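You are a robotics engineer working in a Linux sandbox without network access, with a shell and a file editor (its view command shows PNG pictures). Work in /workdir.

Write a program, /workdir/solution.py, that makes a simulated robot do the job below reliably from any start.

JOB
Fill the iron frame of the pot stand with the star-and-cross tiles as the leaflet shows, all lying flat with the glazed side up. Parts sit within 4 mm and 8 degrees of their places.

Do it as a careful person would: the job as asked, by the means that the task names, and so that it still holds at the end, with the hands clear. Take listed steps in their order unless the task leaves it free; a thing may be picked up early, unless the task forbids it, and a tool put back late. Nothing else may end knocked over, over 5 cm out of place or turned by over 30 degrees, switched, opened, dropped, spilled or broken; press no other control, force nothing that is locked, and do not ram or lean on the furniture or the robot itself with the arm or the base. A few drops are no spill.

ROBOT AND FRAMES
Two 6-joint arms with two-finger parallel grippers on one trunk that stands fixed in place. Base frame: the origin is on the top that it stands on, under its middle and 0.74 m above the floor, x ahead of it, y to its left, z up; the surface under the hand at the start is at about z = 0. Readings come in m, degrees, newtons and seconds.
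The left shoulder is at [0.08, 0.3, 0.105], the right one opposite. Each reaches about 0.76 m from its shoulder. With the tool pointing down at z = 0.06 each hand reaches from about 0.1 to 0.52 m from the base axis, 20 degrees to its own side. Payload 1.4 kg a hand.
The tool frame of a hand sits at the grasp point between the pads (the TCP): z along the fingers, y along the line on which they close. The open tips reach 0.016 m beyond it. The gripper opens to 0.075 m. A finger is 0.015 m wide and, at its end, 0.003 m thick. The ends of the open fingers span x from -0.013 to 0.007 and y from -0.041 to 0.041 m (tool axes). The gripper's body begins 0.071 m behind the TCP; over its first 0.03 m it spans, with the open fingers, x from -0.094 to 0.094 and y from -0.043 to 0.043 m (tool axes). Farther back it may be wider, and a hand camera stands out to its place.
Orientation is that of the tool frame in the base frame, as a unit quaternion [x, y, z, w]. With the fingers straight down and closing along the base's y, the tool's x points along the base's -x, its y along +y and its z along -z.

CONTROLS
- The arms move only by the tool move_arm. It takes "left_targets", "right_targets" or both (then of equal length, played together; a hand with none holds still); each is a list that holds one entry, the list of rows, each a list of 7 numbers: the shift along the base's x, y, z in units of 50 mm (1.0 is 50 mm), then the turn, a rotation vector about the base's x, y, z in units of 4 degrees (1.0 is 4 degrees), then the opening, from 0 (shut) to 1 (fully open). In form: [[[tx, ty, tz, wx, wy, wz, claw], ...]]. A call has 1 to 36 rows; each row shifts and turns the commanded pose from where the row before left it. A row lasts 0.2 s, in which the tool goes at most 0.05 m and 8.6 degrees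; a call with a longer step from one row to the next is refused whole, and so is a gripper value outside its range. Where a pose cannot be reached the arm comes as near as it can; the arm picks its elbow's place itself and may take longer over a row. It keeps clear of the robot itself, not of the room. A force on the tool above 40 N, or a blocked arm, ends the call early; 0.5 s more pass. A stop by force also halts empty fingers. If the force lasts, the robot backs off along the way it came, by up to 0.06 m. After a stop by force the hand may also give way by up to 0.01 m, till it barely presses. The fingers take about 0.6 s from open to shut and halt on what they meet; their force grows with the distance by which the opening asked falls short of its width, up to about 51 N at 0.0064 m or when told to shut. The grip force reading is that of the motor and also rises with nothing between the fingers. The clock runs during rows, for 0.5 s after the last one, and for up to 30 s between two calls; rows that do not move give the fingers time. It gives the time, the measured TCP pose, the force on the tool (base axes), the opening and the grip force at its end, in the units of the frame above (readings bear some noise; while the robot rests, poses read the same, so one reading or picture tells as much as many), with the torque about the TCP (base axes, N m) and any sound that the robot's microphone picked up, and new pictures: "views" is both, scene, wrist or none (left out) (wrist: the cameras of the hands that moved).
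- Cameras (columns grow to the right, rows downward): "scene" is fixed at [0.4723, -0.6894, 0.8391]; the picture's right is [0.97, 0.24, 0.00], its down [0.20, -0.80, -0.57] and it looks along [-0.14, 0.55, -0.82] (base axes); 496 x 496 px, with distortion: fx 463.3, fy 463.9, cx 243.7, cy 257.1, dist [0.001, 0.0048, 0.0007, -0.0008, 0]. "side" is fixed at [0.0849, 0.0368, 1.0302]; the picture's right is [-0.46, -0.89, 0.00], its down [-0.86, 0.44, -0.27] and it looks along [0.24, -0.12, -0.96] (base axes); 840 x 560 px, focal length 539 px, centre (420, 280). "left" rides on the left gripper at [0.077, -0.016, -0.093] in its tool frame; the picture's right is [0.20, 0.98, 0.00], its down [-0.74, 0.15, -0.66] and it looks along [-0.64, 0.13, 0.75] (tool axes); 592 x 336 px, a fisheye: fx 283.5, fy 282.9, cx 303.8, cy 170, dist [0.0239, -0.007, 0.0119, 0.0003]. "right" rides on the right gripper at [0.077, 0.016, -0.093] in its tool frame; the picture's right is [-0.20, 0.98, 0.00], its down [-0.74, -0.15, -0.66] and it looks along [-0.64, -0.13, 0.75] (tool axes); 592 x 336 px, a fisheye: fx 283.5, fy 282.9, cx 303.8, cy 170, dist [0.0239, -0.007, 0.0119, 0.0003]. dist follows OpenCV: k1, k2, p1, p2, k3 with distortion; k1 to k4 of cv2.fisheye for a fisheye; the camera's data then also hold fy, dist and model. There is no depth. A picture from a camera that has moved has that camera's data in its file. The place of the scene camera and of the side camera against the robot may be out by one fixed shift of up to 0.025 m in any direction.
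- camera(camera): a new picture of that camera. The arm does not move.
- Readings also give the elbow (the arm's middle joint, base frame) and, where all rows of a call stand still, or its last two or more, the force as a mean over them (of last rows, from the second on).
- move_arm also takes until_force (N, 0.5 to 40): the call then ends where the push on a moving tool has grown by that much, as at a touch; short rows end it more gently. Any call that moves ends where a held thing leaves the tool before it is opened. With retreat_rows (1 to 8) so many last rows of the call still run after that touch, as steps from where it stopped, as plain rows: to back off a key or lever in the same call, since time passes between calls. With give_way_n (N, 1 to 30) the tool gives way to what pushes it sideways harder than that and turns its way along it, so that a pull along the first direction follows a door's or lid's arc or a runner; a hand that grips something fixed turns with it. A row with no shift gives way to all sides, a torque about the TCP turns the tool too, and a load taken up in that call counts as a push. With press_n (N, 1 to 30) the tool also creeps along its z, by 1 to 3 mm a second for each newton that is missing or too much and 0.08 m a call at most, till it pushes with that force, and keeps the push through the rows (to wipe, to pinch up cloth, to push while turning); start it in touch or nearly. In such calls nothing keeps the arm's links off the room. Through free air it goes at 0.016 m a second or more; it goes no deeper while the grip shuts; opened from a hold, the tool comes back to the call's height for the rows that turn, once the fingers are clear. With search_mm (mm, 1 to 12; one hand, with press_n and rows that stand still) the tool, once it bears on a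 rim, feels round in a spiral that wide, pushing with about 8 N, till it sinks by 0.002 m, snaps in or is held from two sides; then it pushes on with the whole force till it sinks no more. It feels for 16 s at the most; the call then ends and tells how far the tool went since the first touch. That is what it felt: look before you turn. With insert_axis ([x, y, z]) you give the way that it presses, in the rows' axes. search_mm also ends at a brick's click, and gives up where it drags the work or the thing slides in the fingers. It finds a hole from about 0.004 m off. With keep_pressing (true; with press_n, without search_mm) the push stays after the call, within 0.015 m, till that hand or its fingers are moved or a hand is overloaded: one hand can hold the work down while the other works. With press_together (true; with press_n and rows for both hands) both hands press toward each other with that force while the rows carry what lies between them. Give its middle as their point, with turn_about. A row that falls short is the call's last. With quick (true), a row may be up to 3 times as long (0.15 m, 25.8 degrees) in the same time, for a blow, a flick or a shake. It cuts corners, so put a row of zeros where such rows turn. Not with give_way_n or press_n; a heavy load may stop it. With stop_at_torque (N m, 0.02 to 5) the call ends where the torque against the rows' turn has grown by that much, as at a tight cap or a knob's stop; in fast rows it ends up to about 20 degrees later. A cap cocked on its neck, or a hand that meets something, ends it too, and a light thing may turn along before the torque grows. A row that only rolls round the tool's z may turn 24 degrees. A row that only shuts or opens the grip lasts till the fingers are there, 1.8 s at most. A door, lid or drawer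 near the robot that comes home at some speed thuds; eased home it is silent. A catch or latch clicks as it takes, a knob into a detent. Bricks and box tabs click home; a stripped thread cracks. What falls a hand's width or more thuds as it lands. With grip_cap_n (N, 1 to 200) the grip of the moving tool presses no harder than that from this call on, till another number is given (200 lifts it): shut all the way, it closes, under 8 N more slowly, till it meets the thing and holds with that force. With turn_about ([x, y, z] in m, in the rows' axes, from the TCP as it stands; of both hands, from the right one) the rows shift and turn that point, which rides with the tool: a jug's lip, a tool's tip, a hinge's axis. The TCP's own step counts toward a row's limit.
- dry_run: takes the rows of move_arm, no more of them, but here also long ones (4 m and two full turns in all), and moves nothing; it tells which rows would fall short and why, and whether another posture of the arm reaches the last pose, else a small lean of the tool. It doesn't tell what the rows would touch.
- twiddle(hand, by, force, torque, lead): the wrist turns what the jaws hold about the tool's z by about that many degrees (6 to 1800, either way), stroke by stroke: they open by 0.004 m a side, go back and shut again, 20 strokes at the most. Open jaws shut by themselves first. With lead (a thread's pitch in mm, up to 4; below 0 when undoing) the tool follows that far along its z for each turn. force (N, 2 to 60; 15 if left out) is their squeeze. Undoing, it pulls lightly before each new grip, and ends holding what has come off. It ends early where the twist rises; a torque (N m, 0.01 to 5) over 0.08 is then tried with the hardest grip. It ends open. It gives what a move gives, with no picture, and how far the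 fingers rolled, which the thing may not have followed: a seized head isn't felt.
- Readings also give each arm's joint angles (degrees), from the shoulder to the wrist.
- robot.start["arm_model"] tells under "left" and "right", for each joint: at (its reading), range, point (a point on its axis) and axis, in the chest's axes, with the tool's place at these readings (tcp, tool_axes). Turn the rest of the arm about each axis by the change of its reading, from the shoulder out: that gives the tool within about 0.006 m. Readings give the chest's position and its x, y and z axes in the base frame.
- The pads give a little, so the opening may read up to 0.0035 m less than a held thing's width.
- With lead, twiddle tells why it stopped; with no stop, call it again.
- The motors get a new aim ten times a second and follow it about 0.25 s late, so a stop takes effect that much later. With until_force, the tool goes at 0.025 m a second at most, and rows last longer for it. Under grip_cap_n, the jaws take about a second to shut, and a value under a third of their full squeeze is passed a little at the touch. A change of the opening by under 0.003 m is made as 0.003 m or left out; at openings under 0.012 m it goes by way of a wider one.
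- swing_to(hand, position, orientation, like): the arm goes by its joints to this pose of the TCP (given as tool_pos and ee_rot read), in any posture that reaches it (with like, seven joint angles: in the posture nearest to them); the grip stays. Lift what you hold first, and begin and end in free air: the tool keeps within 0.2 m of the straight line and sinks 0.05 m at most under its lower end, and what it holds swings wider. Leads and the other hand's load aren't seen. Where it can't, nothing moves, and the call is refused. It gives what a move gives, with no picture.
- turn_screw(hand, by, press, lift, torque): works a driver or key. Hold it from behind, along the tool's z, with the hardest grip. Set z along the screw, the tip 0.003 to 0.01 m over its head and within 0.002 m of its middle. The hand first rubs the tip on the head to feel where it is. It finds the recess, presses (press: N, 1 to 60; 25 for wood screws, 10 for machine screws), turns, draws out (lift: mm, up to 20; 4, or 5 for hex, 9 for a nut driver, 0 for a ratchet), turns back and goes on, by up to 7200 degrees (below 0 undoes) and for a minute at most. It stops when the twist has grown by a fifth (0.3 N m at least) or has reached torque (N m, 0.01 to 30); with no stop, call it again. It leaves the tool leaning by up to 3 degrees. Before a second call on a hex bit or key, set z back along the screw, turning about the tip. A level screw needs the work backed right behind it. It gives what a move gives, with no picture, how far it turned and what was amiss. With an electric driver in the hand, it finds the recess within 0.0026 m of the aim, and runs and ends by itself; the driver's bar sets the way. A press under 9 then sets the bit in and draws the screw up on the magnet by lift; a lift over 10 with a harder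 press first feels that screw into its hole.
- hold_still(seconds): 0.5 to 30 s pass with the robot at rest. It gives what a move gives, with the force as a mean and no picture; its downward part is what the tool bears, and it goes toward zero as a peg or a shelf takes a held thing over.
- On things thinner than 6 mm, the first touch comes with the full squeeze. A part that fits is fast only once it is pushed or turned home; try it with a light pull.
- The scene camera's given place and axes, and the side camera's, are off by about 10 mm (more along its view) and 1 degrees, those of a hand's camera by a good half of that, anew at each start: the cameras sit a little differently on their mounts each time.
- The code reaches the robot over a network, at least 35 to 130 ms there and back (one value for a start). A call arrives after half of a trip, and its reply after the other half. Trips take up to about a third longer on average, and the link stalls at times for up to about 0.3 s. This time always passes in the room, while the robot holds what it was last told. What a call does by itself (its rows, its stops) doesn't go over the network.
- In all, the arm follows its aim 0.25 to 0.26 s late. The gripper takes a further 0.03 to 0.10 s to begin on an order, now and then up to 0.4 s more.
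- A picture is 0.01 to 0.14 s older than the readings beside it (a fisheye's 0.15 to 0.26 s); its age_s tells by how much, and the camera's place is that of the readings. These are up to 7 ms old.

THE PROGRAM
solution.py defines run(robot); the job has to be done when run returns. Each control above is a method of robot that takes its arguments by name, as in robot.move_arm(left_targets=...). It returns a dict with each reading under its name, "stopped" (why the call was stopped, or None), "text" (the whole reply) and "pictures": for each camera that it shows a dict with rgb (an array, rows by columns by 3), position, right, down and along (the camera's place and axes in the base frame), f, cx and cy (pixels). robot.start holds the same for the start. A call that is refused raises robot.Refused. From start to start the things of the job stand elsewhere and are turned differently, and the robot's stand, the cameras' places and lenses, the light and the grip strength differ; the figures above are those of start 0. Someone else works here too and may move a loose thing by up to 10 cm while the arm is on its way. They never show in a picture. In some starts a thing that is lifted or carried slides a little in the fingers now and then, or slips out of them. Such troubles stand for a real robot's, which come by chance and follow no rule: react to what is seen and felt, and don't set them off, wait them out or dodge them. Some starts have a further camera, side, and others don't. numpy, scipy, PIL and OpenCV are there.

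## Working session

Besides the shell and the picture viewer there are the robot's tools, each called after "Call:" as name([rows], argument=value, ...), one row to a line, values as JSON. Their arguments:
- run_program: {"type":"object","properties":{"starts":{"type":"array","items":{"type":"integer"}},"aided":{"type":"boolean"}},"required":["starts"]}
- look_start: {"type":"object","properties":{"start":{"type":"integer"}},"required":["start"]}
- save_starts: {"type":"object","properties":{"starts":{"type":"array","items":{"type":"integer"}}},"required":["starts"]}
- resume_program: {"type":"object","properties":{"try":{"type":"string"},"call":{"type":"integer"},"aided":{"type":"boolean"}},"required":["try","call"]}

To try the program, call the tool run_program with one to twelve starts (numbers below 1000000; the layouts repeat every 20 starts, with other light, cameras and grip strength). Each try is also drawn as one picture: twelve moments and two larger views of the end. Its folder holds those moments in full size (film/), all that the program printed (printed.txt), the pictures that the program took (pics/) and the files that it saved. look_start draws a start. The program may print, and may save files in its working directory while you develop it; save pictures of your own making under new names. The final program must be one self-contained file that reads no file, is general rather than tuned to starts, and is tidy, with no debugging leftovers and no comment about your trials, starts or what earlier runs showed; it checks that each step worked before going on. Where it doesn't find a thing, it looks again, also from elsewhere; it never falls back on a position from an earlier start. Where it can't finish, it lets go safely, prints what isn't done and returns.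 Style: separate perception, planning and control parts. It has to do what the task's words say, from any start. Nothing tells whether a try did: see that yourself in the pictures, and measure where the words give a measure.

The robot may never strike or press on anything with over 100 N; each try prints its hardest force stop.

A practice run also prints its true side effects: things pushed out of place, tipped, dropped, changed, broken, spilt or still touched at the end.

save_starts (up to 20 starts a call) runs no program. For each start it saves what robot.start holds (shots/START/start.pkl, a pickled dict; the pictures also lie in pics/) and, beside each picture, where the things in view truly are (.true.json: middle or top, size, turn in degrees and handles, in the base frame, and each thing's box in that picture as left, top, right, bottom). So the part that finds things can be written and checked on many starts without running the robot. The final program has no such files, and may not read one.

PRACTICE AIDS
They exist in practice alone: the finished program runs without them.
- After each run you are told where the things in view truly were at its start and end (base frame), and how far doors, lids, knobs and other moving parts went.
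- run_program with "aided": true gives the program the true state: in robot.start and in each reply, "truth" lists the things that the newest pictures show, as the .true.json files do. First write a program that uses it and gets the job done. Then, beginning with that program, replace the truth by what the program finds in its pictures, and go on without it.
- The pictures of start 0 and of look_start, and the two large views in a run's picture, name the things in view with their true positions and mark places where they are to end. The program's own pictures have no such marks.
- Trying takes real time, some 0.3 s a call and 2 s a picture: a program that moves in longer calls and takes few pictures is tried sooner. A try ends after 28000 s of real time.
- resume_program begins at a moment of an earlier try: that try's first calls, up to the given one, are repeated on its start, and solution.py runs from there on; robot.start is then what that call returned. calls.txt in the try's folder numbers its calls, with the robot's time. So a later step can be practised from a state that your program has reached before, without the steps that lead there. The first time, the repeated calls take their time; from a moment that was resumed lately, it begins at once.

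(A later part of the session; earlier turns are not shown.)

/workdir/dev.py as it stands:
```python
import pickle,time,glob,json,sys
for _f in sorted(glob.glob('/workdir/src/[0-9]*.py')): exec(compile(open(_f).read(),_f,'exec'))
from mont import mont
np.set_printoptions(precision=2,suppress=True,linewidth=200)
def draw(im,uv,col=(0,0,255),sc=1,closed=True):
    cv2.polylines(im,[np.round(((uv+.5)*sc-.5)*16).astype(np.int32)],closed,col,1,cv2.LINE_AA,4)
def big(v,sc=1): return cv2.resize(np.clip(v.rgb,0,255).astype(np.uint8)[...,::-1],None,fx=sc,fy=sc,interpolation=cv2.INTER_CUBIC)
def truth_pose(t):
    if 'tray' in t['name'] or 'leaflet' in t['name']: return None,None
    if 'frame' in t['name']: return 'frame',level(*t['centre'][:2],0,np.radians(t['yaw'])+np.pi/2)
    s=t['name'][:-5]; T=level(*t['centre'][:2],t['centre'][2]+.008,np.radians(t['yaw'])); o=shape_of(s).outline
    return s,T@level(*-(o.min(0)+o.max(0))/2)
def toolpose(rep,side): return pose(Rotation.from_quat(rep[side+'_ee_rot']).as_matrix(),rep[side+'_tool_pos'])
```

Call:
run_program(starts=[13,0,9,18,19,21,22,23,24,25,26,27], aided=true)

```text
start 13: the program ran to its end; ended at 1324 s after 809 calls; force stops 0; side effects: none; picture: runs/012_start13/film.png
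truly, at the start (base frame, m): iron tile frame middle [0.406, -0.131, 0.009], turned -92.0 degrees; teal edge tile middle [0.273, -0.401, 0.014], turned -94.0 degrees; yellow corner tile middle [0.344, -0.524, 0.014], turned -96.0 degrees; cream star tile middle [0.452, 0.19, 0.014], turned -89.0 degrees; teal edge tile middle [0.342, -0.399, 0.014], turned -87.0 degrees; yellow corner tile middle [0.416, -0.52, 0.014], turned -81.0 degrees; yellow corner tile middle [0.482, -0.523, 0.014], turned -90.0 degrees; teal edge tile middle [0.411, -0.401, 0.014], turned -92.0 degrees; blue star tile middle [0.459, 0.05, 0.014], turned -82.0 degrees; blue star tile middle [0.276, 0.182, 0.014], turned -96.0 degrees; teal edge tile middle [0.48, -0.398, 0.014], turned -85.0 degrees; cream star tile middle [0.283, 0.042, 0.014], turned -75.0 degrees; yellow corner tile middle [0.279, -0.521, 0.014], turned -86.0 degrees; teal cross tile middle [0.367, 0.116, 0.014], turned -82.0 degrees; star tile tray middle [0.367, 0.116, 0.007], turned -87.0 degrees; edge tile tray middle [0.375, -0.45, 0.007], turned -90.0 degrees
truly, at the end (base frame, m): iron tile frame middle [0.406, -0.131, 0.009], turned -93.0 degrees; teal edge tile middle [0.351, -0.128, 0.015], turned -93.0 degrees; yellow corner tile middle [0.349, -0.184, 0.015], turned -3.0 degrees; cream star tile middle [0.444, -0.098, 0.015], turned -3.0 degrees; teal edge tile middle [0.404, -0.186, 0.015], turned -3.0 degrees; yellow corner tile middle [0.459, -0.188, 0.015], turned 88.0 degrees; yellow corner tile middle [0.353, -0.073, 0.015], turned -93.0 degrees; teal edge tile middle [0.409, -0.076, 0.015], turned 177.0 degrees; blue star tile middle [0.442, -0.17, 0.015], turned 135.0 degrees; blue star tile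 middle [0.371, -0.093, 0.015], turned 176.0 degrees; teal edge tile middle [0.461, -0.134, 0.015], turned 88.0 degrees; cream star tile middle [0.368, -0.167, 0.015], turned 86.0 degrees; yellow corner tile middle [0.464, -0.078, 0.015], turned 177.0 degrees; teal cross tile middle [0.407, -0.132, 0.015], turned -2.0 degrees; edge tile tray middle [0.375, -0.45, 0.007], turned -90.0 degrees; star tile tray middle [0.367, 0.116, 0.007], turned -87.0 degrees
706 Setback: the teal cross tile is not where it was.
809 All tiles lie flat in their places.
809 calls 809 time 1323.6

start 0: the program ran to its end; ended at 2361 s after 1106 calls; force stops 0; side effects: none; picture: runs/012_start0/film.png
truly, at the start (base frame, m): iron tile frame middle [0.412, -0.163, 0.009], turned -106.0 degrees; teal edge tile middle [0.264, -0.394, 0.014], turned -96.0 degrees; yellow corner tile middle [0.331, -0.52, 0.014], turned -98.0 degrees; cream star tile middle [0.458, 0.184, 0.014], turned -91.0 degrees; teal edge tile middle [0.333, -0.394, 0.014], turned -89.0 degrees; yellow corner tile middle [0.404, -0.517, 0.014], turned -83.0 degrees; yellow corner tile middle [0.469, -0.522, 0.014], turned -92.0 degrees; teal edge tile middle [0.402, -0.398, 0.014], turned -94.0 degrees; blue star tile middle [0.461, 0.044, 0.014], turned -84.0 degrees; blue star tile middle [0.282, 0.18, 0.014], turned -98.0 degrees; teal edge tile middle [0.471, -0.398, 0.014], turned -87.0 degrees; cream star tile middle [0.285, 0.04, 0.014], turned -77.0 degrees; yellow corner tile middle [0.266, -0.515, 0.014], turned -88.0 degrees; teal cross tile middle [0.372, 0.112, 0.014], turned -84.0 degrees; star tile tray middle [0.372, 0.112, 0.007], turned -89.0 degrees; edge tile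 tray middle [0.364, -0.446, 0.007], turned -92.0 degrees
truly, at the end (base frame, m): iron tile frame middle [0.412, -0.163, 0.009], turned -106.0 degrees; teal edge tile middle [0.359, -0.151, 0.015], turned -106.0 degrees; yellow corner tile middle [0.374, -0.096, 0.015], turned -106.0 degrees; cream star tile middle [0.458, 0.184, 0.014], turned -91.0 degrees; teal edge tile middle [0.395, -0.215, 0.015], turned -16.0 degrees; yellow corner tile middle [0.481, -0.125, 0.015], turned 164.0 degrees; yellow corner tile middle [0.45, -0.231, 0.015], turned 73.0 degrees; teal edge tile middle [0.426, -0.11, 0.015], turned 165.0 degrees; blue star tile middle [0.387, -0.118, 0.015], turned -61.0 degrees; blue star tile middle [0.438, -0.209, 0.015], turned 73.0 degrees; teal edge tile middle [0.466, -0.177, 0.015], turned 74.0 degrees; cream star tile middle [0.285, 0.04, 0.014], turned -77.0 degrees; yellow corner tile middle [0.345, -0.201, 0.015], turned -15.0 degrees; teal cross tile middle [0.372, 0.112, 0.014], turned -84.0 degrees; edge tile tray middle [0.364, -0.446, 0.007], turned -92.0 degrees; star tile tray middle [0.372, 0.112, 0.007], turned -89.0 degrees
163 Setback: the yellow corner tile is not where it was.
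184 Setback: the yellow corner tile is not where it was.
195 Setback: the yellow corner tile is not where it was.
275 Setback: the fingers do not get to the yellow corner tile.
322 Setback: the fingers do not get to the yellow corner tile.
368 Setback: the fingers do not get to the yellow corner tile.
459 Setback: the yellow corner tile is not where it was.
468 Setback: the yellow corner tile is not where it was.
475 Setback: the yellow corner tile is not where it was.
994 Setback: the fingers do not get down beside the teal edge tile.
1028 Setback: the fingers do not get down beside the teal edge tile.
1066 Setback: the fingers do not get down beside the teal edge tile.
1103 Setback: the fingers do not get down beside the teal edge tile.
1106 Not done: 1 of 4 teal edge tiles.
1106 Not done: 2 of 2 cream star tiles.
1106 Not done: 1 of 1 teal cross tiles.
1106 calls 1106 time 2361.4

start 9: the program ran to its end; ended at 1248 s after 839 calls; force stops 0; side effects: none; picture: runs/012_start9/film.png
truly, at the start (base frame, m): iron tile frame middle [0.42, -0.263, 0.009], turned -90.0 degrees; teal edge tile middle [0.273, -0.451, 0.014], turned -94.0 degrees; yellow corner tile middle [0.344, -0.574, 0.014], turned -96.0 degrees; cream star tile middle [0.439, 0.096, 0.014], turned -100.0 degrees; teal edge tile middle [0.342, -0.449, 0.014], turned -87.0 degrees; yellow corner tile middle [0.416, -0.57, 0.014], turned -81.0 degrees; yellow corner tile middle [0.482, -0.573, 0.014], turned -90.0 degrees; teal edge tile middle [0.411, -0.451, 0.014], turned -92.0 degrees; blue star tile middle [0.419, -0.043, 0.014], turned -93.0 degrees; blue star tile middle [0.264, 0.121, 0.014], turned -107.0 degrees; teal edge tile middle [0.48, -0.448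, 0.014], turned -85.0 degrees; cream star tile middle [0.245, -0.018, 0.014], turned -86.0 degrees; yellow corner tile middle [0.279, -0.571, 0.014], turned -86.0 degrees; teal cross tile middle [0.342, 0.039, 0.014], turned -93.0 degrees; edge tile tray middle [0.375, -0.5, 0.007], turned -90.0 degrees; star tile tray middle [0.342, 0.039, 0.007], turned -98.0 degrees
truly, at the end (base frame, m): iron tile frame middle [0.42, -0.263, 0.009], turned -90.0 degrees; teal edge tile middle [0.365, -0.264, 0.015], turned -90.0 degrees; yellow corner tile middle [0.475, -0.208, 0.015], turned -180.0 degrees; cream star tile middle [0.384, -0.301, 0.015], turned 91.0 degrees; teal edge tile middle [0.475, -0.264, 0.015], turned 91.0 degrees; yellow corner tile middle [0.365, -0.319, 0.015], turned 1.0 degrees; yellow corner tile middle [0.364, -0.209, 0.015], turned -90.0 degrees; teal edge tile middle [0.421, -0.318, 0.015], turned 0.0 degrees; blue star tile middle [0.457, -0.3, 0.015], turned -133.0 degrees; blue star tile middle [0.382, -0.228, 0.015], turned 91.0 degrees; teal edge tile middle [0.419, -0.208, 0.015], turned -180.0 degrees; cream star tile middle [0.457, -0.227, 0.015], turned -2.0 degrees; yellow corner tile middle [0.475, -0.318, 0.015], turned 91.0 degrees; teal cross tile middle [0.418, -0.264, 0.015], turned -89.0 degrees; edge tile tray middle [0.375, -0.5, 0.007], turned -90.0 degrees; star tile tray middle [0.342, 0.039, 0.007], turned -98.0 degrees
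839 All tiles lie flat in their places.
839 calls 839 time 1248.2

start 18: the program ran to its end; ended at 1888 s after 448 calls; force stops 0; side effects: none; picture: runs/012_start18/film.png
truly, at the start (base frame, m): iron tile frame middle [0.38, -0.12, 0.009], turned -79.0 degrees; teal edge tile middle [0.254, -0.346, 0.014], turned -95.0 degrees; yellow corner tile middle [0.323, -0.47, 0.014], turned -97.0 degrees; cream star tile middle [0.406, 0.215, 0.014], turned -89.0 degrees; teal edge tile middle [0.323, -0.345, 0.014], turned -88.0 degrees; yellow corner tile middle [0.395, -0.467, 0.014], turned -82.0 degrees; yellow corner tile middle [0.461, -0.471, 0.014], turned -91.0 degrees; teal edge tile middle [0.392, -0.348, 0.014], turned -93.0 degrees; blue star tile middle [0.414, 0.075, 0.014], turned -82.0 degrees; blue star tile middle [0.23, 0.205, 0.014], turned -96.0 degrees; teal edge tile middle [0.461, -0.347, 0.014], turned -86.0 degrees; cream star tile middle [0.238, 0.066, 0.014], turned -75.0 degrees; yellow corner tile middle [0.258, -0.467, 0.014], turned -87.0 degrees; teal cross tile middle [0.322, 0.14, 0.014], turned -82.0 degrees; star tile tray middle [0.322, 0.14, 0.007], turned -87.0 degrees; edge tile tray middle [0.355, -0.397, 0.007], turned -91.0 degrees
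truly, at the end (base frame, m): iron tile frame middle [0.38, -0.12, 0.009], turned -79.0 degrees; teal edge tile middle [0.254, -0.346, 0.014], turned -95.0 degrees; yellow corner tile middle [0.422, -0.057, 0.015], turned -171.0 degrees; cream star tile middle [0.406, 0.215, 0.014], turned -89.0 degrees; teal edge tile middle [0.325, -0.131, 0.015], turned -79.0 degrees; yellow corner tile middle [0.315, -0.08, 0.015], turned -79.0 degrees; yellow corner tile middle [0.444, -0.162, 0.015], turned 103.0 degrees; teal edge tile middle [0.389, -0.175, 0.015], turned 11.0 degrees; blue star tile middle [0.414, 0.075, 0.014], turned -82.0 degrees; blue star tile middle [0.23, 0.205, 0.014], turned -96.0 degrees; teal edge tile middle [0.432, -0.11, 0.015], turned 101.0 degrees; cream star tile middle [0.238, 0.066, 0.014], turned -75.0 degrees; yellow corner tile middle [0.336, -0.185, 0.015], turned 11.0 degrees; teal cross tile middle [0.322, 0.14, 0.014], turned -82.0 degrees; edge tile tray middle [0.355, -0.397, 0.007], turned -91.0 degrees; star tile tray middle [0.322, 0.14, 0.007], turned -87.0 degrees
378 Setback: the teal edge tile is not where it was.
447 Cannot go on: a teal edge tile is nowhere to be seen.
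448 Not done: 1 of 4 teal edge tiles.
448 Not done: 2 of 2 blue star tiles.
448 Not done: 2 of 2 cream star tiles.
448 Not done: 1 of 1 teal cross tiles.
448 calls 448 time 1888.0

start 19: the program ran to its end; ended at 1311 s after 831 calls; force stops 0; side effects: none; picture: runs/012_start19/film.png
truly, at the start (base frame, m): iron tile frame middle [0.367, -0.121, 0.009], turned -122.0 degrees; teal edge tile middle [0.273, -0.351, 0.014], turned -94.0 degrees; yellow corner tile middle [0.344, -0.474, 0.014], turned -96.0 degrees; cream star tile middle [0.423, 0.233, 0.014], turned -97.0 degrees; teal edge tile middle [0.342, -0.349, 0.014], turned -87.0 degrees; yellow corner tile middle [0.416, -0.47, 0.014], turned -81.0 degrees; yellow corner tile middle [0.482, -0.473, 0.014], turned -90.0 degrees; teal edge tile middle [0.411, -0.351, 0.014], turned -92.0 degrees; blue star tile middle [0.411, 0.094, 0.014], turned -90.0 degrees; blue star tile middle [0.248, 0.248, 0.014], turned -104.0 degrees; teal edge tile middle [0.48, -0.348, 0.014], turned -85.0 degrees; cream star tile middle [0.236, 0.109, 0.014], turned -83.0 degrees; yellow corner tile middle [0.279, -0.471, 0.014], turned -86.0 degrees; teal cross tile middle [0.33, 0.171, 0.014], turned -90.0 degrees; edge tile tray middle [0.375, -0.4, 0.007], turned -90.0 degrees; star tile tray middle [0.33, 0.171, 0.007], turned -95.0 degrees
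truly, at the end (base frame, m): iron tile frame middle [0.367, -0.121, 0.009], turned -122.0 degrees; teal edge tile middle [0.321, -0.091, 0.015], turned -122.0 degrees; yellow corner tile middle [0.384, -0.197, 0.015], turned 58.0 degrees; cream star tile middle [0.316, -0.132, 0.015], turned -125.0 degrees; teal edge tile middle [0.397, -0.075, 0.015], turned 147.0 degrees; yellow corner tile middle [0.291, -0.138, 0.015], turned -33.0 degrees; yellow corner tile middle [0.35, -0.045, 0.015], turned -124.0 degrees; teal edge tile middle [0.338, -0.167, 0.015], turned -33.0 degrees; blue star tile middle [0.378, -0.172, 0.015], turned 12.0 degrees; blue star tile middle [0.355, -0.071, 0.015], turned -78.0 degrees; teal edge tile middle [0.413, -0.151, 0.015], turned 58.0 degrees; cream star tile middle [0.418, -0.11, 0.015], turned 59.0 degrees; yellow corner tile middle [0.444, -0.104, 0.015], turned 148.0 degrees; teal cross tile middle [0.366, -0.122, 0.015], turned 56.0 degrees; edge tile tray middle [0.375, -0.4, 0.007], turned -90.0 degrees; star tile tray middle [0.33, 0.171, 0.007], turned -95.0 degrees
212 Setback: the teal edge tile is not where it was.
831 All tiles lie flat in their places.
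831 calls 831 time 1310.9

start 21: the program ran to its end; ended at 1246 s after 818 calls; force stops 0; side effects: none; picture: runs/012_start21/film.png
truly, at the start (base frame, m): iron tile frame middle [0.355, -0.223, 0.009], turned -75.0 degrees; teal edge tile middle [0.273, -0.451, 0.014], turned -94.0 degrees; yellow corner tile middle [0.344, -0.574, 0.014], turned -96.0 degrees; cream star tile middle [0.42, 0.134, 0.014], turned -86.0 degrees; teal edge tile middle [0.342, -0.449, 0.014], turned -87.0 degrees; yellow corner tile middle [0.416, -0.57, 0.014], turned -81.0 degrees; yellow corner tile middle [0.482, -0.573, 0.014], turned -90.0 degrees; teal edge tile middle [0.411, -0.451, 0.014], turned -92.0 degrees; blue star tile middle [0.435, -0.005, 0.014], turned -79.0 degrees; blue star tile middle [0.245, 0.115, 0.014], turned -93.0 degrees; teal edge tile middle [0.48, -0.448, 0.014], turned -85.0 degrees; cream star tile middle [0.26, -0.024, 0.014], turned -72.0 degrees; yellow corner tile middle [0.279, -0.571, 0.014], turned -86.0 degrees; teal cross tile middle [0.34, 0.055, 0.014], turned -79.0 degrees; edge tile tray middle [0.375, -0.5, 0.007], turned -90.0 degrees; star tile tray middle [0.34, 0.055, 0.007], turned -84.0 degrees
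truly, at the end (base frame, m): iron tile frame middle [0.355, -0.223, 0.009], turned -75.0 degrees; teal edge tile middle [0.302, -0.238, 0.015], turned -75.0 degrees; yellow corner tile middle [0.423, -0.262, 0.015], turned 106.0 degrees; cream star tile middle [0.381, -0.179, 0.015], turned -167.0 degrees; teal edge tile middle [0.369, -0.277, 0.015], turned 15.0 degrees; yellow corner tile middle [0.316, -0.291, 0.015], turned 15.0 degrees; yellow corner tile middle [0.287, -0.184, 0.015], turned -75.0 degrees; teal edge tile middle [0.408, -0.21, 0.015], turned 105.0 degrees; blue star tile middle [0.4, -0.249, 0.015], turned 104.0 degrees; blue star tile middle [0.309, -0.198, 0.015], turned -120.0 degrees; teal edge tile middle [0.34, -0.17, 0.015], turned -165.0 degrees; cream star tile middle [0.329, -0.268, 0.015], turned 106.0 degrees; yellow corner tile middle [0.394, -0.155, 0.015], turned -165.0 degrees; teal cross tile middle [0.354, -0.222, 0.015], turned -75.0 degrees; edge tile tray middle [0.375, -0.5, 0.007], turned -90.0 degrees; star tile tray middle [0.34, 0.055, 0.007], turned -84.0 degrees
818 All tiles lie flat in their places.
818 calls 818 time 1246.3

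start 22: the program ran to its end; ended at 1638 s after 936 calls; force stops 0; side effects: none; picture: runs/012_start22/film.png
truly, at the start (base frame, m): iron tile frame middle [0.396, -0.223, 0.009], turned -85.0 degrees; teal edge tile middle [0.273, -0.451, 0.014], turned -94.0 degrees; yellow corner tile middle [0.344, -0.574, 0.014], turned -96.0 degrees; cream star tile middle [0.422, 0.118, 0.014], turned -90.0 degrees; teal edge tile middle [0.342, -0.449, 0.014], turned -87.0 degrees; yellow corner tile middle [0.416, -0.57, 0.014], turned -81.0 degrees; yellow corner tile middle [0.482, -0.573, 0.014], turned -90.0 degrees; teal edge tile middle [0.411, -0.451, 0.014], turned -92.0 degrees; blue star tile middle [0.427, -0.022, 0.014], turned -83.0 degrees; blue star tile middle [0.246, 0.112, 0.014], turned -97.0 degrees; teal edge tile middle [0.48, -0.448, 0.014], turned -85.0 degrees; cream star tile middle [0.251, -0.028, 0.014], turned -76.0 degrees; yellow corner tile middle [0.279, -0.571, 0.014], turned -86.0 degrees; teal cross tile middle [0.337, 0.045, 0.014], turned -83.0 degrees; edge tile tray middle [0.375, -0.5, 0.007], turned -90.0 degrees; star tile tray middle [0.337, 0.045, 0.007], turned -88.0 degrees
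truly, at the end (base frame, m): iron tile frame middle [0.396, -0.223, 0.009], turned -85.0 degrees; teal edge tile middle [0.341, -0.228, 0.015], turned -85.0 degrees; yellow corner tile middle [0.335, -0.173, 0.015], turned -85.0 degrees; cream star tile middle [0.429, -0.182, 0.015], turned 3.0 degrees; teal edge tile middle [0.401, -0.277, 0.015], turned 5.0 degrees; yellow corner tile middle [0.346, -0.283, 0.015], turned 5.0 degrees; yellow corner tile middle [0.456, -0.273, 0.015], turned 95.0 degrees; teal edge tile middle [0.389, -0.168, 0.015], turned -175.0 degrees; blue star tile middle [0.355, -0.189, 0.015], turned -85.0 degrees; blue star tile middle [0.436, -0.255, 0.015], turned 50.0 degrees; teal edge tile middle [0.45, -0.219, 0.015], turned 95.0 degrees; cream star tile middle [0.363, -0.262, 0.015], turned -174.0 degrees; yellow corner tile middle [0.446, -0.162, 0.015], turned -175.0 degrees; teal cross tile middle [0.396, -0.223, 0.015], turned -85.0 degrees; edge tile tray middle [0.375, -0.5, 0.007], turned -90.0 degrees; star tile tray middle [0.337, 0.045, 0.007], turned -88.0 degrees
149 Setback: the yellow corner tile is not where it was.
282 Setback: the yellow corner tile is not where it was.
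936 All tiles lie flat in their places.
936 calls 936 time 1638.2

start 23: the program ran to its end; ended at 1264 s after 811 calls; force stops 0; side effects: none; picture: runs/012_start23/film.png
truly, at the start (base frame, m): iron tile frame middle [0.405, -0.176, 0.009], turned -90.0 degrees; teal edge tile middle [0.273, -0.451, 0.014], turned -94.0 degrees; yellow corner tile middle [0.344, -0.574, 0.014], turned -96.0 degrees; cream star tile middle [0.456, 0.137, 0.014], turned -94.0 degrees; teal edge tile middle [0.342, -0.449, 0.014], turned -87.0 degrees; yellow corner tile middle [0.416, -0.57, 0.014], turned -81.0 degrees; yellow corner tile middle [0.482, -0.573, 0.014], turned -90.0 degrees; teal edge tile middle [0.411, -0.451, 0.014], turned -92.0 degrees; blue star tile middle [0.45, -0.003, 0.014], turned -87.0 degrees; blue star tile middle [0.28, 0.144, 0.014], turned -101.0 degrees; teal edge tile middle [0.48, -0.448, 0.014], turned -85.0 degrees; cream star tile middle [0.274, 0.004, 0.014], turned -80.0 degrees; yellow corner tile middle [0.279, -0.571, 0.014], turned -86.0 degrees; teal cross tile middle [0.365, 0.07, 0.014], turned -87.0 degrees; edge tile tray middle [0.375, -0.5, 0.007], turned -90.0 degrees; star tile tray middle [0.365, 0.07, 0.007], turned -92.0 degrees
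truly, at the end (base frame, m): iron tile frame middle [0.405, -0.176, 0.009], turned -90.0 degrees; teal edge tile middle [0.35, -0.176, 0.015], turned -90.0 degrees; yellow corner tile middle [0.35, -0.231, 0.015], turned 1.0 degrees; cream star tile middle [0.441, -0.139, 0.015], turned 89.0 degrees; teal edge tile middle [0.405, -0.231, 0.015], turned 0.0 degrees; yellow corner tile middle [0.461, -0.232, 0.015], turned 90.0 degrees; yellow corner tile middle [0.35, -0.121, 0.015], turned -90.0 degrees; teal edge tile middle [0.404, -0.121, 0.015], turned 180.0 degrees; blue star tile middle [0.441, -0.212, 0.015], turned -135.0 degrees; blue star tile middle [0.368, -0.139, 0.015], turned -135.0 degrees; teal edge tile middle [0.46, -0.176, 0.015], turned 90.0 degrees; cream star tile middle [0.369, -0.213, 0.015], turned 46.0 degrees; yellow corner tile middle [0.461, -0.121, 0.015], turned -180.0 degrees; teal cross tile middle [0.403, -0.177, 0.015], turned -90.0 degrees; edge tile tray middle [0.375, -0.5, 0.007], turned -90.0 degrees; star tile tray middle [0.365, 0.07, 0.007], turned -92.0 degrees
358 Setback: the blue star tile is not where it was.
655 Setback: the cream star tile is not where it was.
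811 All tiles lie flat in their places.
811 calls 811 time 1263.9

start 24: the program ran to its end; ended at 1394 s after 912 calls; force stops 0; side effects: none; picture: runs/012_start24/film.png
truly, at the start (base frame, m): iron tile frame middle [0.419, -0.142, 0.009], turned -81.0 degrees; teal edge tile middle [0.257, -0.345, 0.014], turned -96.0 degrees; yellow corner tile middle [0.323, -0.471, 0.014], turned -98.0 degrees; cream star tile middle [0.438, 0.2, 0.014], turned -99.0 degrees; teal edge tile middle [0.326, -0.346, 0.014], turned -89.0 degrees; yellow corner tile middle [0.395, -0.469, 0.014], turned -83.0 degrees; yellow corner tile middle [0.461, -0.475, 0.014], turned -92.0 degrees; teal edge tile middle [0.395, -0.35, 0.014], turned -94.0 degrees; blue star tile middle [0.422, 0.061, 0.014], turned -92.0 degrees; blue star tile middle [0.263, 0.221, 0.014], turned -106.0 degrees; teal edge tile middle [0.464, -0.35, 0.014], turned -87.0 degrees; cream star tile middle [0.247, 0.082, 0.014], turned -85.0 degrees; yellow corner tile middle [0.258, -0.465, 0.014], turned -88.0 degrees; teal cross tile middle [0.342, 0.141, 0.014], turned -92.0 degrees; star tile tray middle [0.342, 0.141, 0.007], turned -97.0 degrees; edge tile tray middle [0.357, -0.398, 0.007], turned -92.0 degrees
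truly, at the end (base frame, m): iron tile frame middle [0.419, -0.142, 0.009], turned -81.0 degrees; teal edge tile middle [0.365, -0.151, 0.015], turned -81.0 degrees; yellow corner tile middle [0.465, -0.078, 0.015], turned -171.0 degrees; cream star tile middle [0.448, -0.099, 0.015], turned 99.0 degrees; teal edge tile middle [0.409, -0.088, 0.015], turned -171.0 degrees; yellow corner tile middle [0.356, -0.097, 0.015], turned -80.0 degrees; yellow corner tile middle [0.483, -0.187, 0.015], turned 100.0 degrees; teal edge tile middle [0.43, -0.196, 0.015], turned 9.0 degrees; blue star tile middle [0.461, -0.172, 0.015], turned -124.0 degrees; blue star tile middle [0.377, -0.111, 0.015], turned 55.0 degrees; teal edge tile middle [0.474, -0.133, 0.015], turned 99.0 degrees; cream star tile middle [0.389, -0.185, 0.015], turned 54.0 degrees; yellow corner tile middle [0.375, -0.205, 0.015], turned 9.0 degrees; teal cross tile middle [0.418, -0.143, 0.015], turned 11.0 degrees; edge tile tray middle [0.357, -0.398, 0.007], turned -92.0 degrees; star tile tray middle [0.342, 0.141, 0.007], turned -97.0 degrees
19 Setback: the yellow corner tile is not where it was.
22 Setback: the yellow corner tile is not where it was.
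912 All tiles lie flat in their places.
912 calls 912 time 1393.6

start 25: the program ran to its end; ended at 1077 s after 688 calls; force stops 0; side effects: none; picture: runs/012_start25/film.png
truly, at the start (base frame, m): iron tile frame middle [0.388, -0.245, 0.009], turned -87.0 degrees; teal edge tile middle [0.273, -0.451, 0.014], turned -94.0 degrees; yellow corner tile middle [0.344, -0.574, 0.014], turned -96.0 degrees; cream star tile middle [0.399, 0.117, 0.014], turned -80.0 degrees; teal edge tile middle [0.342, -0.449, 0.014], turned -87.0 degrees; yellow corner tile middle [0.416, -0.57, 0.014], turned -81.0 degrees; yellow corner tile middle [0.482, -0.573, 0.014], turned -90.0 degrees; teal edge tile middle [0.411, -0.451, 0.014], turned -92.0 degrees; blue star tile middle [0.428, -0.019, 0.014], turned -73.0 degrees; blue star tile middle [0.227, 0.081, 0.014], turned -87.0 degrees; teal edge tile middle [0.48, -0.448, 0.014], turned -85.0 degrees; cream star tile middle [0.256, -0.056, 0.014], turned -66.0 degrees; yellow corner tile middle [0.279, -0.571, 0.014], turned -86.0 degrees; teal cross tile middle [0.327, 0.031, 0.014], turned -73.0 degrees; edge tile tray middle [0.375, -0.5, 0.007], turned -90.0 degrees; star tile tray middle [0.327, 0.031, 0.007], turned -78.0 degrees
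truly, at the end (base frame, m): iron tile frame middle [0.388, -0.245, 0.009], turned -87.0 degrees; teal edge tile middle [0.333, -0.248, 0.015], turned -87.0 degrees; yellow corner tile middle [0.446, -0.296, 0.015], turned 93.0 degrees; cream star tile middle [0.42, -0.207, 0.015], turned 4.0 degrees; teal edge tile middle [0.392, -0.3, 0.015], turned 3.0 degrees; yellow corner tile middle [0.336, -0.303, 0.015], turned 3.0 degrees; yellow corner tile middle [0.33, -0.193, 0.015], turned -87.0 degrees; teal edge tile middle [0.384, -0.191, 0.015], turned -177.0 degrees; blue star tile middle [0.427, -0.279, 0.015], turned -132.0 degrees; blue star tile middle [0.349, -0.212, 0.015], turned -132.0 degrees; teal edge tile middle [0.443, -0.242, 0.015], turned 93.0 degrees; cream star tile middle [0.353, -0.284, 0.015], turned -178.0 degrees; yellow corner tile middle [0.437, -0.187, 0.015], turned -175.0 degrees; teal cross tile middle [0.387, -0.247, 0.015], turned -86.0 degrees; edge tile tray middle [0.375, -0.5, 0.007], turned -90.0 degrees; star tile tray middle [0.327, 0.031, 0.007], turned -78.0 degrees
639 Setback: the teal cross tile is not where it was.
688 All tiles lie flat in their places.
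688 calls 688 time 1076.8

start 26: the program ran to its end; ended at 1315 s after 857 calls; force stops 0; side effects: none; picture: runs/012_start26/film.png
truly, at the start (base frame, m): iron tile frame middle [0.352, -0.227, 0.009], turned -83.0 degrees; teal edge tile middle [0.273, -0.451, 0.014], turned -94.0 degrees; yellow corner tile middle [0.344, -0.574, 0.014], turned -96.0 degrees; cream star tile middle [0.428, 0.111, 0.014], turned -88.0 degrees; teal edge tile middle [0.342, -0.449, 0.014], turned -87.0 degrees; yellow corner tile middle [0.416, -0.57, 0.014], turned -81.0 degrees; yellow corner tile middle [0.482, -0.573, 0.014], turned -90.0 degrees; teal edge tile middle [0.411, -0.451, 0.014], turned -92.0 degrees; blue star tile middle [0.438, -0.029, 0.014], turned -81.0 degrees; blue star tile middle [0.253, 0.098, 0.014], turned -95.0 degrees; teal edge tile middle [0.48, -0.448, 0.014], turned -85.0 degrees; cream star tile middle [0.263, -0.041, 0.014], turned -74.0 degrees; yellow corner tile middle [0.279, -0.571, 0.014], turned -86.0 degrees; teal cross tile middle [0.346, 0.035, 0.014], turned -81.0 degrees; edge tile tray middle [0.375, -0.5, 0.007], turned -90.0 degrees; star tile tray middle [0.346, 0.035, 0.007], turned -86.0 degrees
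truly, at the end (base frame, m): iron tile frame middle [0.352, -0.227, 0.009], turned -83.0 degrees; teal edge tile middle [0.297, -0.234, 0.015], turned -83.0 degrees; yellow corner tile middle [0.29, -0.18, 0.015], turned -82.0 degrees; cream star tile middle [0.32, -0.268, 0.015], turned -174.0 degrees; teal edge tile middle [0.345, -0.173, 0.015], turned -173.0 degrees; yellow corner tile middle [0.414, -0.275, 0.015], turned 97.0 degrees; yellow corner tile middle [0.304, -0.289, 0.015], turned 7.0 degrees; teal edge tile middle [0.36, -0.282, 0.015], turned 7.0 degrees; blue star tile middle [0.393, -0.259, 0.015], turned 99.0 degrees; blue star tile middle [0.311, -0.195, 0.015], turned -127.0 degrees; teal edge tile middle [0.407, -0.222, 0.015], turned 97.0 degrees; cream star tile middle [0.384, -0.186, 0.015], turned -83.0 degrees; yellow corner tile middle [0.4, -0.165, 0.015], turned -173.0 degrees; teal cross tile middle [0.351, -0.227, 0.015], turned -173.0 degrees; edge tile tray middle [0.375, -0.5, 0.007], turned -90.0 degrees; pot stand leaflet middle [0.653, -0.209, 0.133], turned -90.0 degrees
638 Setback: stopped in row 10 (left hand): the held thing left the tool; the commanded pose is now the measured one.
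657 Setback: the fingers do not get down beside the cream star tile.
857 All tiles lie flat in their places.
857 calls 857 time 1314.5

start 27: the program ran to its end; ended at 1177 s after 773 calls; force stops 0; side effects: none; picture: runs/012_start27/film.png
truly, at the start (base frame, m): iron tile frame middle [0.41, -0.218, 0.009], turned -56.0 degrees; teal edge tile middle [0.273, -0.451, 0.014], turned -94.0 degrees; yellow corner tile middle [0.344, -0.574, 0.014], turned -96.0 degrees; cream star tile middle [0.463, 0.13, 0.014], turned -92.0 degrees; teal edge tile middle [0.342, -0.449, 0.014], turned -87.0 degrees; yellow corner tile middle [0.416, -0.57, 0.014], turned -81.0 degrees; yellow corner tile middle [0.482, -0.573, 0.014], turned -90.0 degrees; teal edge tile middle [0.411, -0.451, 0.014], turned -92.0 degrees; blue star tile middle [0.463, -0.01, 0.014], turned -85.0 degrees; blue star tile middle [0.287, 0.13, 0.014], turned -99.0 degrees; teal edge tile middle [0.48, -0.448, 0.014], turned -85.0 degrees; cream star tile middle [0.287, -0.01, 0.014], turned -78.0 degrees; yellow corner tile middle [0.279, -0.571, 0.014], turned -86.0 degrees; teal cross tile middle [0.375, 0.06, 0.014], turned -85.0 degrees; edge tile tray middle [0.375, -0.5, 0.007], turned -90.0 degrees; star tile tray middle [0.375, 0.06, 0.007], turned -90.0 degrees
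truly, at the end (base frame, m): iron tile frame middle [0.41, -0.218, 0.009], turned -56.0 degrees; teal edge tile middle [0.363, -0.246, 0.015], turned -57.0 degrees; yellow corner tile middle [0.334, -0.202, 0.015], turned -57.0 degrees; cream star tile middle [0.42, -0.166, 0.015], turned 169.0 degrees; teal edge tile middle [0.378, -0.173, 0.015], turned -147.0 degrees; yellow corner tile middle [0.394, -0.294, 0.015], turned 34.0 degrees; yellow corner tile middle [0.425, -0.141, 0.015], turned -147.0 degrees; teal edge tile middle [0.456, -0.188, 0.015], turned 124.0 degrees; blue star tile middle [0.358, -0.207, 0.015], turned -102.0 degrees; blue star tile middle [0.46, -0.229, 0.015], turned 77.0 degrees; teal edge tile middle [0.44, -0.263, 0.015], turned 34.0 degrees; cream star tile middle [0.398, -0.268, 0.015], turned 34.0 degrees; yellow corner tile middle [0.487, -0.233, 0.015], turned 124.0 degrees; teal cross tile middle [0.408, -0.217, 0.015], turned -58.0 degrees; edge tile tray middle [0.375, -0.5, 0.007], turned -90.0 degrees; pot stand leaflet middle [0.644, -0.24, 0.133], turned -90.0 degrees
773 All tiles lie flat in their places.
773 calls 773 time 1177.1
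```

```bash
cd /workdir && python rep.py 012 | cut -c1-220; cat ev.py | head -60
```

```text
012_start0 2361s 1106 ok10 worst [321.9  22.    0. ] {'search': 5, 'set_down': 1, 'correct': 10, 'shove': 12} slips []
     163 Setback: the yellow corner tile is not where it was.
     184 Setback: the yellow corner tile is not where it was.
     195 Setback: the yellow corner tile is not where it was.
     275 Setback: the fingers do not get to the yellow corner tile.
     322 Setback: the fingers do not get to the yellow corner tile.
     368 Setback: the fingers do not get to the yellow corner tile.
     459 Setback: the yellow corner tile is not where it was.
     468 Setback: the yellow corner tile is not where it was.
     475 Setback: the yellow corner tile is not where it was.
     994 Setback: the fingers do not get down beside the teal edge tile.
     1028 Setback: the fingers do not get down beside the teal edge tile.
     1066 Setback: the fingers do not get down beside the teal edge tile.
     1103 Setback: the fingers do not get down beside the teal edge tile.
     1106 Not done: 1 of 4 teal edge tiles.
     1106 Not done: 2 of 2 cream star tiles.
     1106 Not done: 1 of 1 teal cross tiles.
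012_start13 1323s 809 ok13 worst [1.9 3.  0. ] {'search': 1, 'set_down': 2, 'correct': 6, 'shove': 9} slips []
     706 Setback: the teal cross tile is not where it was.
012_start18 1888s 448 ok7 worst [315.4 106.    0. ] {'search': 2} slips []
     378 Setback: the teal edge tile is not where it was.
     447 Cannot go on: a teal edge tile is nowhere to be seen.
     448 Not done: 1 of 4 teal edge tiles.
     448 Not done: 2 of 2 blue star tiles.
     448 Not done: 2 of 2 cream star tiles.
     448 Not done: 1 of 1 teal cross tiles.
012_start19 1310s 831 ok13 worst [2. 3. 0.] {'search': 1, 'set_down': 2, 'correct': 7, 'shove': 13} slips []
     212 Setback: the teal edge tile is not where it was.
012_start21 1246s 818 ok13 worst [1.7 2.  0. ] {'set_down': 1, 'correct': 5, 'shove': 14} slips []
012_start22 1638s 936 ok13 worst [2.5 2.  0. ] {'search': 2, 'set_down': 2, 'correct': 4, 'shove': 11} slips []
     149 Setback: the yellow corner tile is not where it was.
     282 Setback: the yellow corner tile is not where it was.
012_start23 1263s 811 ok13 worst [2.2 1.  0. ] {'search': 2, 'set_down': 1, 'correct': 2, 'shove': 12} slips []
     358 Setback: the blue star tile is not where it was.
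     655 Setback: the cream star tile is not where it was.
012_start24 1393s 912 ok13 worst [2.6 2.  0. ] {'set_down': 1, 'correct': 5, 'shove': 14} slips ['859:tcr(3mm,7)']
     19 Setback: the yellow corner tile is not where it was.
     22 Setback: the yellow corner tile is not where it was.
012_start25 1076s 688 ok13 worst [2.9 2.  0. ] {'search': 1, 'set_down': 1, 'shove': 8} slips []
     639 Setback: the teal cross tile is not where it was.
012_start26 1314s 857 ok13 worst [2. 2. 0.] {'search': 1, 'set_down': 1, 'correct': 3, 'shove': 14} slips []
     638 Setback: stopped in row 10 (left hand): the held thing left the tool; the commanded pose is now the measured one.
     657 Setback: the fingers do not get down beside the cream star tile.
012_start27 1177s 773 ok13 worst [3.2 2.  0. ] {'set_down': 1, 'correct': 1, 'shove': 12} slips []
012_start9 1248s 839 ok13 worst [2.1 2.  0. ] {'set_down': 1, 'correct': 2, 'shove': 15} slips []
from dev import *
def load(path):
    st,log,ev=pickle.load(open(path+'/log.pkl','rb')); return st,log,ev
def pic(log,i):
    side,p=list(log[i][1]['pictures'].items())[0]; return side,dict(p,rgb=cv2.imdecode(p['rgb'],1))
def overlay(log,e,sc=1):
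    o=e[3]; side,p=pic(log,e[0]-1); v=View(p,o['tool']@o['mount']); im=big(v,sc)
    for s,T,pl,fl,seen in o['tiles']:
        if norm(T[:3,3]-v.camera[:3,3])<.4: draw(im,v.pixels(T,at_height(shape_of(s).outline)),(0,255,0) if seen else (0,0,255),sc)
    if o['held']: draw(im,v.pixels(o['tool']@o['load'],at_height(shape_of(o['held']).outline)),(255,0,255) if any(s[4] for s in o['seen']) else (0,0,255),sc)
    if o['frame'] is not None: draw(im,v.pixels(o['frame'],at_height(along_border(np.array([[1,1],[-1,1],[-1,-1],[1,-1]])*FRAME_OUTER,12),FRAME_RIM)),(0,255,0) if any(s[0]=='frame' for s in o['seen']) else (0,0,255),sc)
    cv2.putText(im,str(e[0]),(4,16),0,.55,(0,0,255),2); return im
def short(s): return s if s=='frame' else s[0]+s.split()[1][:2]
def show(path,a=0,b=1e9,settle=False):
    st,log,ev=load(path)
    for e in ev:
        if not a<=e[0]<=b: continue
        if e[2]=='call': print(e[0],'%.0fs'%e[1],'==',*e[3:])
        elif e[2]=='settle':
            if settle: print(e[0],'   settle',e[3],(e[4]*[1e3,1e3,1e3,57,57,57]).round(1))
        else:
            o=e[3]; print(e[0],' ',o['caller'],o['side'][0],(o['tool'][:3,3]*1e3).round(1),'err',(o['error']*[1e3,57,57]).round(1),' '.join('%s%s%.2f/%.1f'%(short(s[0]),'*'*s[4],s[2],s[3]) for s in o['seen']),
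              '' if o['load'] is None else 'load %s w%.1f'%((o['load'][:3,3]*1e3).round(1),log[e[0]-1][1][o['side']+'_gripper_width']*1e3))
    for i,(kw,r) in enumerate(log):
        if r['stopped'] and a<=i<=b: print(i+1,'stopped',r['stopped'])
def sheet(path,idx,cols=3,sc=1,raw=False):
    st,log,ev=load(path); ims=[(big(View(pic(log,e[0]-1)[1],np.eye(4)),sc) if raw else overlay(log,e,sc))[:int(290*sc)] for e in ev if e[2]=='obs' and e[0] in idx]; cv2.imwrite('v/a.png',mont(ims,cols))
if __name__=='__main__':
    p='runs/'+sys.argv[1]
    if sys.argv[2:3]==['pic']: sheet(p,[int(x) for x in sys.argv[3].split(',')],*[int(x) for x in sys.argv[4:]])
    else: show(p,*[int(x) for x in sys.argv[2:]])
```

```bash
cd /workdir && python ev.py 012_start18 0 448 | awk '$1<30 || $1>345' | cut -c1-190 | head -75
```

```text
0 0s == survey left
4   survey l [369.6 187.6 123.3] err [ 0.9 -2.7  1.9] tcr0.96/1.0 cst0.97/1.0 
6   survey l [273.3  61.5 121.2] err [-1.3 -2.7  1.8] tcr0.98/1.0 cst0.97/1.0 cst0.97/1.0 
8   survey l [180.2 127.9 125.1] err [-1.7 -2.7  1.8] cst0.96/1.0 cst0.97/1.0 bst0.97/1.0 
10   survey l [363.4  25.5 124. ] err [-2.8 -2.9  1.9] frame0.99/1.1 cst0.97/0.9 bst0.97/1.0 
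10 36s == survey right
10 36s == park 
15   survey r [ 295.2 -484.2  125.2] err [1.  0.9 1. ] ted0.91/1.0 ted0.98/1.0 yco0.96/0.9 yco0.97/1.0 
17   survey r [ 282.4 -244.4  124.3] err [0.5 0.1 1.2] frame0.95/1.0 ted0.96/1.0 yco0.96/1.0 yco0.93/1.0 yco0.95/1.0 
19   survey r [ 369.3 -187.9  125.2] err [ 1.2 -0.2  1.1] frame0.85/0.9 ted0.97/1.0 
21   survey r [ 215.9 -440.6  123.2] err [-0.1  1.   1.2] ted0.97/1.0 ted0.98/1.0 ted0.98/1.0 yco0.91/1.0 yco0.97/0.9 
23   survey r [ 426.8 -462.4  126.7] err [-0.2  0.5  1. ] yco0.97/1.0 
25   survey r [ 362.3 -375.   124.4] err [1.3 0.5 0.9] ted0.98/1.0 yco0.95/1.0 yco0.96/1.0 yco0.96/0.8 
27   survey r [271.6 -61.5 123.8] err [-0.3 -0.4  1.7] frame0.96/1.4 cst0.97/1.0 bst0.96/1.0 
29   survey r [ 179.9 -128.9  125.5] err [-0.9 -0.6  1.6] frame0.96/1.2 ted0.97/1.0 ted0.97/1.0 
347   see_frame r [ 442.6 -121.9   63.5] err [ 0.1 -0.2  1.7] ted0.97/0.9 ted0.96/1.0 yco0.97/1.0 yco0.92/1.0 frame0.99/0.6 ted*0.94/0.8 load [19.3  5.1 10.1] w8.3
352   see_frame r [ 445.  -123.2   50. ] err [-1.  -0.2  1.6] ted0.97/0.8 ted0.96/1.0 yco0.97/1.0 yco0.90/1.0 frame0.94/0.6 ted*0.94/0.8 load [19.3  5.1 10.1] w8.3
355   see_frame r [ 446.6 -125.4   51.2] err [-0.9 -0.2  1.7] ted0.97/0.8 ted0.96/1.0 yco0.97/1.0 yco0.91/1.0 frame0.92/0.6 ted*0.94/0.8 load [19.3  5.1 10.1] w8.3
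363   see_frame r [ 446.6 -125.4   45.1] err [-1.1 -0.2  1.7] ted0.97/0.8 ted0.97/1.0 yco0.98/1.0 yco0.87/1.0 frame0.92/0.5 ted*0.94/0.8 load [19.3  5.1 10.1] w8.3
368 1182s == let_go 
373   see_frame r [ 450.6 -125.3   62.8] err [-1.2 -0.   1.8] ted0.95/1.0 yco0.93/1.0 ted0.96/1.0 yco0.98/0.9 frame0.95/0.6 
375   see_frame r [385.  -48.6  65.2] err [-0.1 -0.2  1.7] bst0.87/1.0 yco0.86/1.0 ted0.98/0.4 ted0.81/1.0 yco0.95/0.9 frame1.00/0.6 
375 1192s == park 
378   see l [334.1 273.1 125. ] err [ 1.3 -2.8  1.8] cst0.97/0.5 
378 1203s == PRINT Setback: the teal edge tile is not where it was.
378 1203s == regroup 
379 1205s == search  
381   search l [333.9 273.7 125.6] err [ 1.8 -2.8  1.8] tcr0.96/1.0 bst0.96/1.0 
383   search l [384.3 269.1 124.8] err [ 1.2 -2.9  1.5] cst0.97/1.0 bst0.96/1.0 
385   search l [282.4 244.8 125.8] err [ 0.9 -2.9  1.8] tcr0.95/0.9 cst0.97/1.0 cst0.96/1.0 bst0.97/0.7 
387   search l [273.6 279.7 125.1] err [ 1.3 -2.8  1.6] tcr0.94/1.0 cst0.94/1.0 bst0.97/0.8 bst0.95/1.0 
389   search l [369.3 186.3 124.2] err [ 0.7 -2.7  1.6] tcr0.96/0.9 cst0.97/1.0 bst0.95/0.8 
391   search l [359.8 376.4 123.6] err [ 1.2 -3.1  1.7] cst0.97/1.0 
393   search l [462.8 227.9 125.5] err [ 1.2 -3.1  1.7]  
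395   search l [424.1 464.7 121.8] err [ 1.2 -3.1  1.7]  
397   search l [215.2 441.5 125.6] err [ 1.2 -3.1  1.7]  
399   search l [297.7 486.  123.9] err [ 1.2 -3.1  1.7]  
401   search l [177.2 126.5 122.7] err [-1.5 -2.7  1.7] cst0.97/1.0 bst0.97/1.0 
403   search l [274.2  61.4 124.7] err [-0.9 -2.6  1.6] tcr0.98/1.0 cst0.97/1.0 cst0.97/1.0 
405   search l [366.   25.3 123.4] err [-2.8 -2.8  2. ] frame0.99/0.7 cst0.97/0.9 bst0.97/1.0 
405 1455s == park 
408   search r [238.1  69.9 122.1] err [-3.5 -0.3  1.9] tcr0.91/1.0 cst0.97/1.0 cst0.91/1.0 bst0.97/0.9 
410   search r [241.8  69.2 123.1] err [-4.1 -0.2  1.9] tcr0.91/1.0 cst0.97/1.0 cst0.91/1.0 bst0.97/0.9 
412   search r [241.7  67.8 124.2] err [-4.3 -0.2  1.9] tcr0.92/1.0 cst0.97/1.0 cst0.90/1.0 bst0.97/0.9 
414   search r [220.6  64.1 123.6] err [-4.8 -0.3  2. ] tcr0.87/1.0 cst0.98/1.0 cst0.95/0.9 bst0.97/1.0 
414 1547s == park 
417   search l [335.2 606.1 125.9] err [-2.8 -2.8  2. ]  
419   search l [177.9 563.7 124.6] err [-2.8 -2.8  2. ]  
422   search l [221.1 -68.4 123.7] err [-4.9 -2.7  2.1] frame1.00/0.8 bst0.97/1.0 
422 1620s == park 
425   search r [362.4 -23.9 129. ] err [-2.  -0.4  1.6] frame0.85/0.5 tcr0.90/1.0 bst0.96/0.8 bst0.96/0.8 
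427   search r [273.5 -63.2 124.6] err [-1.8 -0.4  1.7] frame0.96/1.0 cst0.97/1.0 bst0.96/1.0 
429   search r [ 179.4 -127.9  127.8] err [-1.2 -0.4  1.8] frame0.97/0.8 bst0.95/0.9 
431   search r [ 370.1 -188.   126.8] err [ 0.8 -0.1  1.2] frame0.84/0.6 
433   search r [ 463.2 -228.5  124.8] err [ 0.8 -0.1  1.2]  
435   search r [ 281.8 -245.9  125.9] err [-0.4  0.2  1. ] frame0.98/0.9 
437   search r [ 362.9 -377.   124.9] err [-0.4  0.2  1. ]  
439   search r [ 215.6 -441.5  126.5] err [-0.4  0.2  1. ]  
441   search r [ 425.5 -464.7  124.5] err [-0.4  0.2  1. ]  
443   search r [ 296.  -485.5  123. ] err [-0.4  0.2  1. ]  
445   search r [ 175.9 -567.4  124.7] err [-0.4  0.2  1. ]  
447   search r [ 334.6 -606.7  124.7] err [-0.4  0.2  1. ]  
447 1866s == PRINT Cannot go on: a teal edge tile is nowhere to be seen.
447 1866s == withdraw 
447 1866s == park 
448 1888s == PRINT Not done: 1 of 4 teal edge tiles.
448 1888s == PRINT Not done: 2 of 2 blue star tiles.
448 1888s == PRINT Not done: 2 of 2 cream star tiles.
448 1888s == PRINT Not done: 1 of 1 teal cross tiles.
```

```bash
cd /workdir && python ev.py 012_start18 pic 17,21,29,435,437,439 3 1
```

```text
(no output)
```

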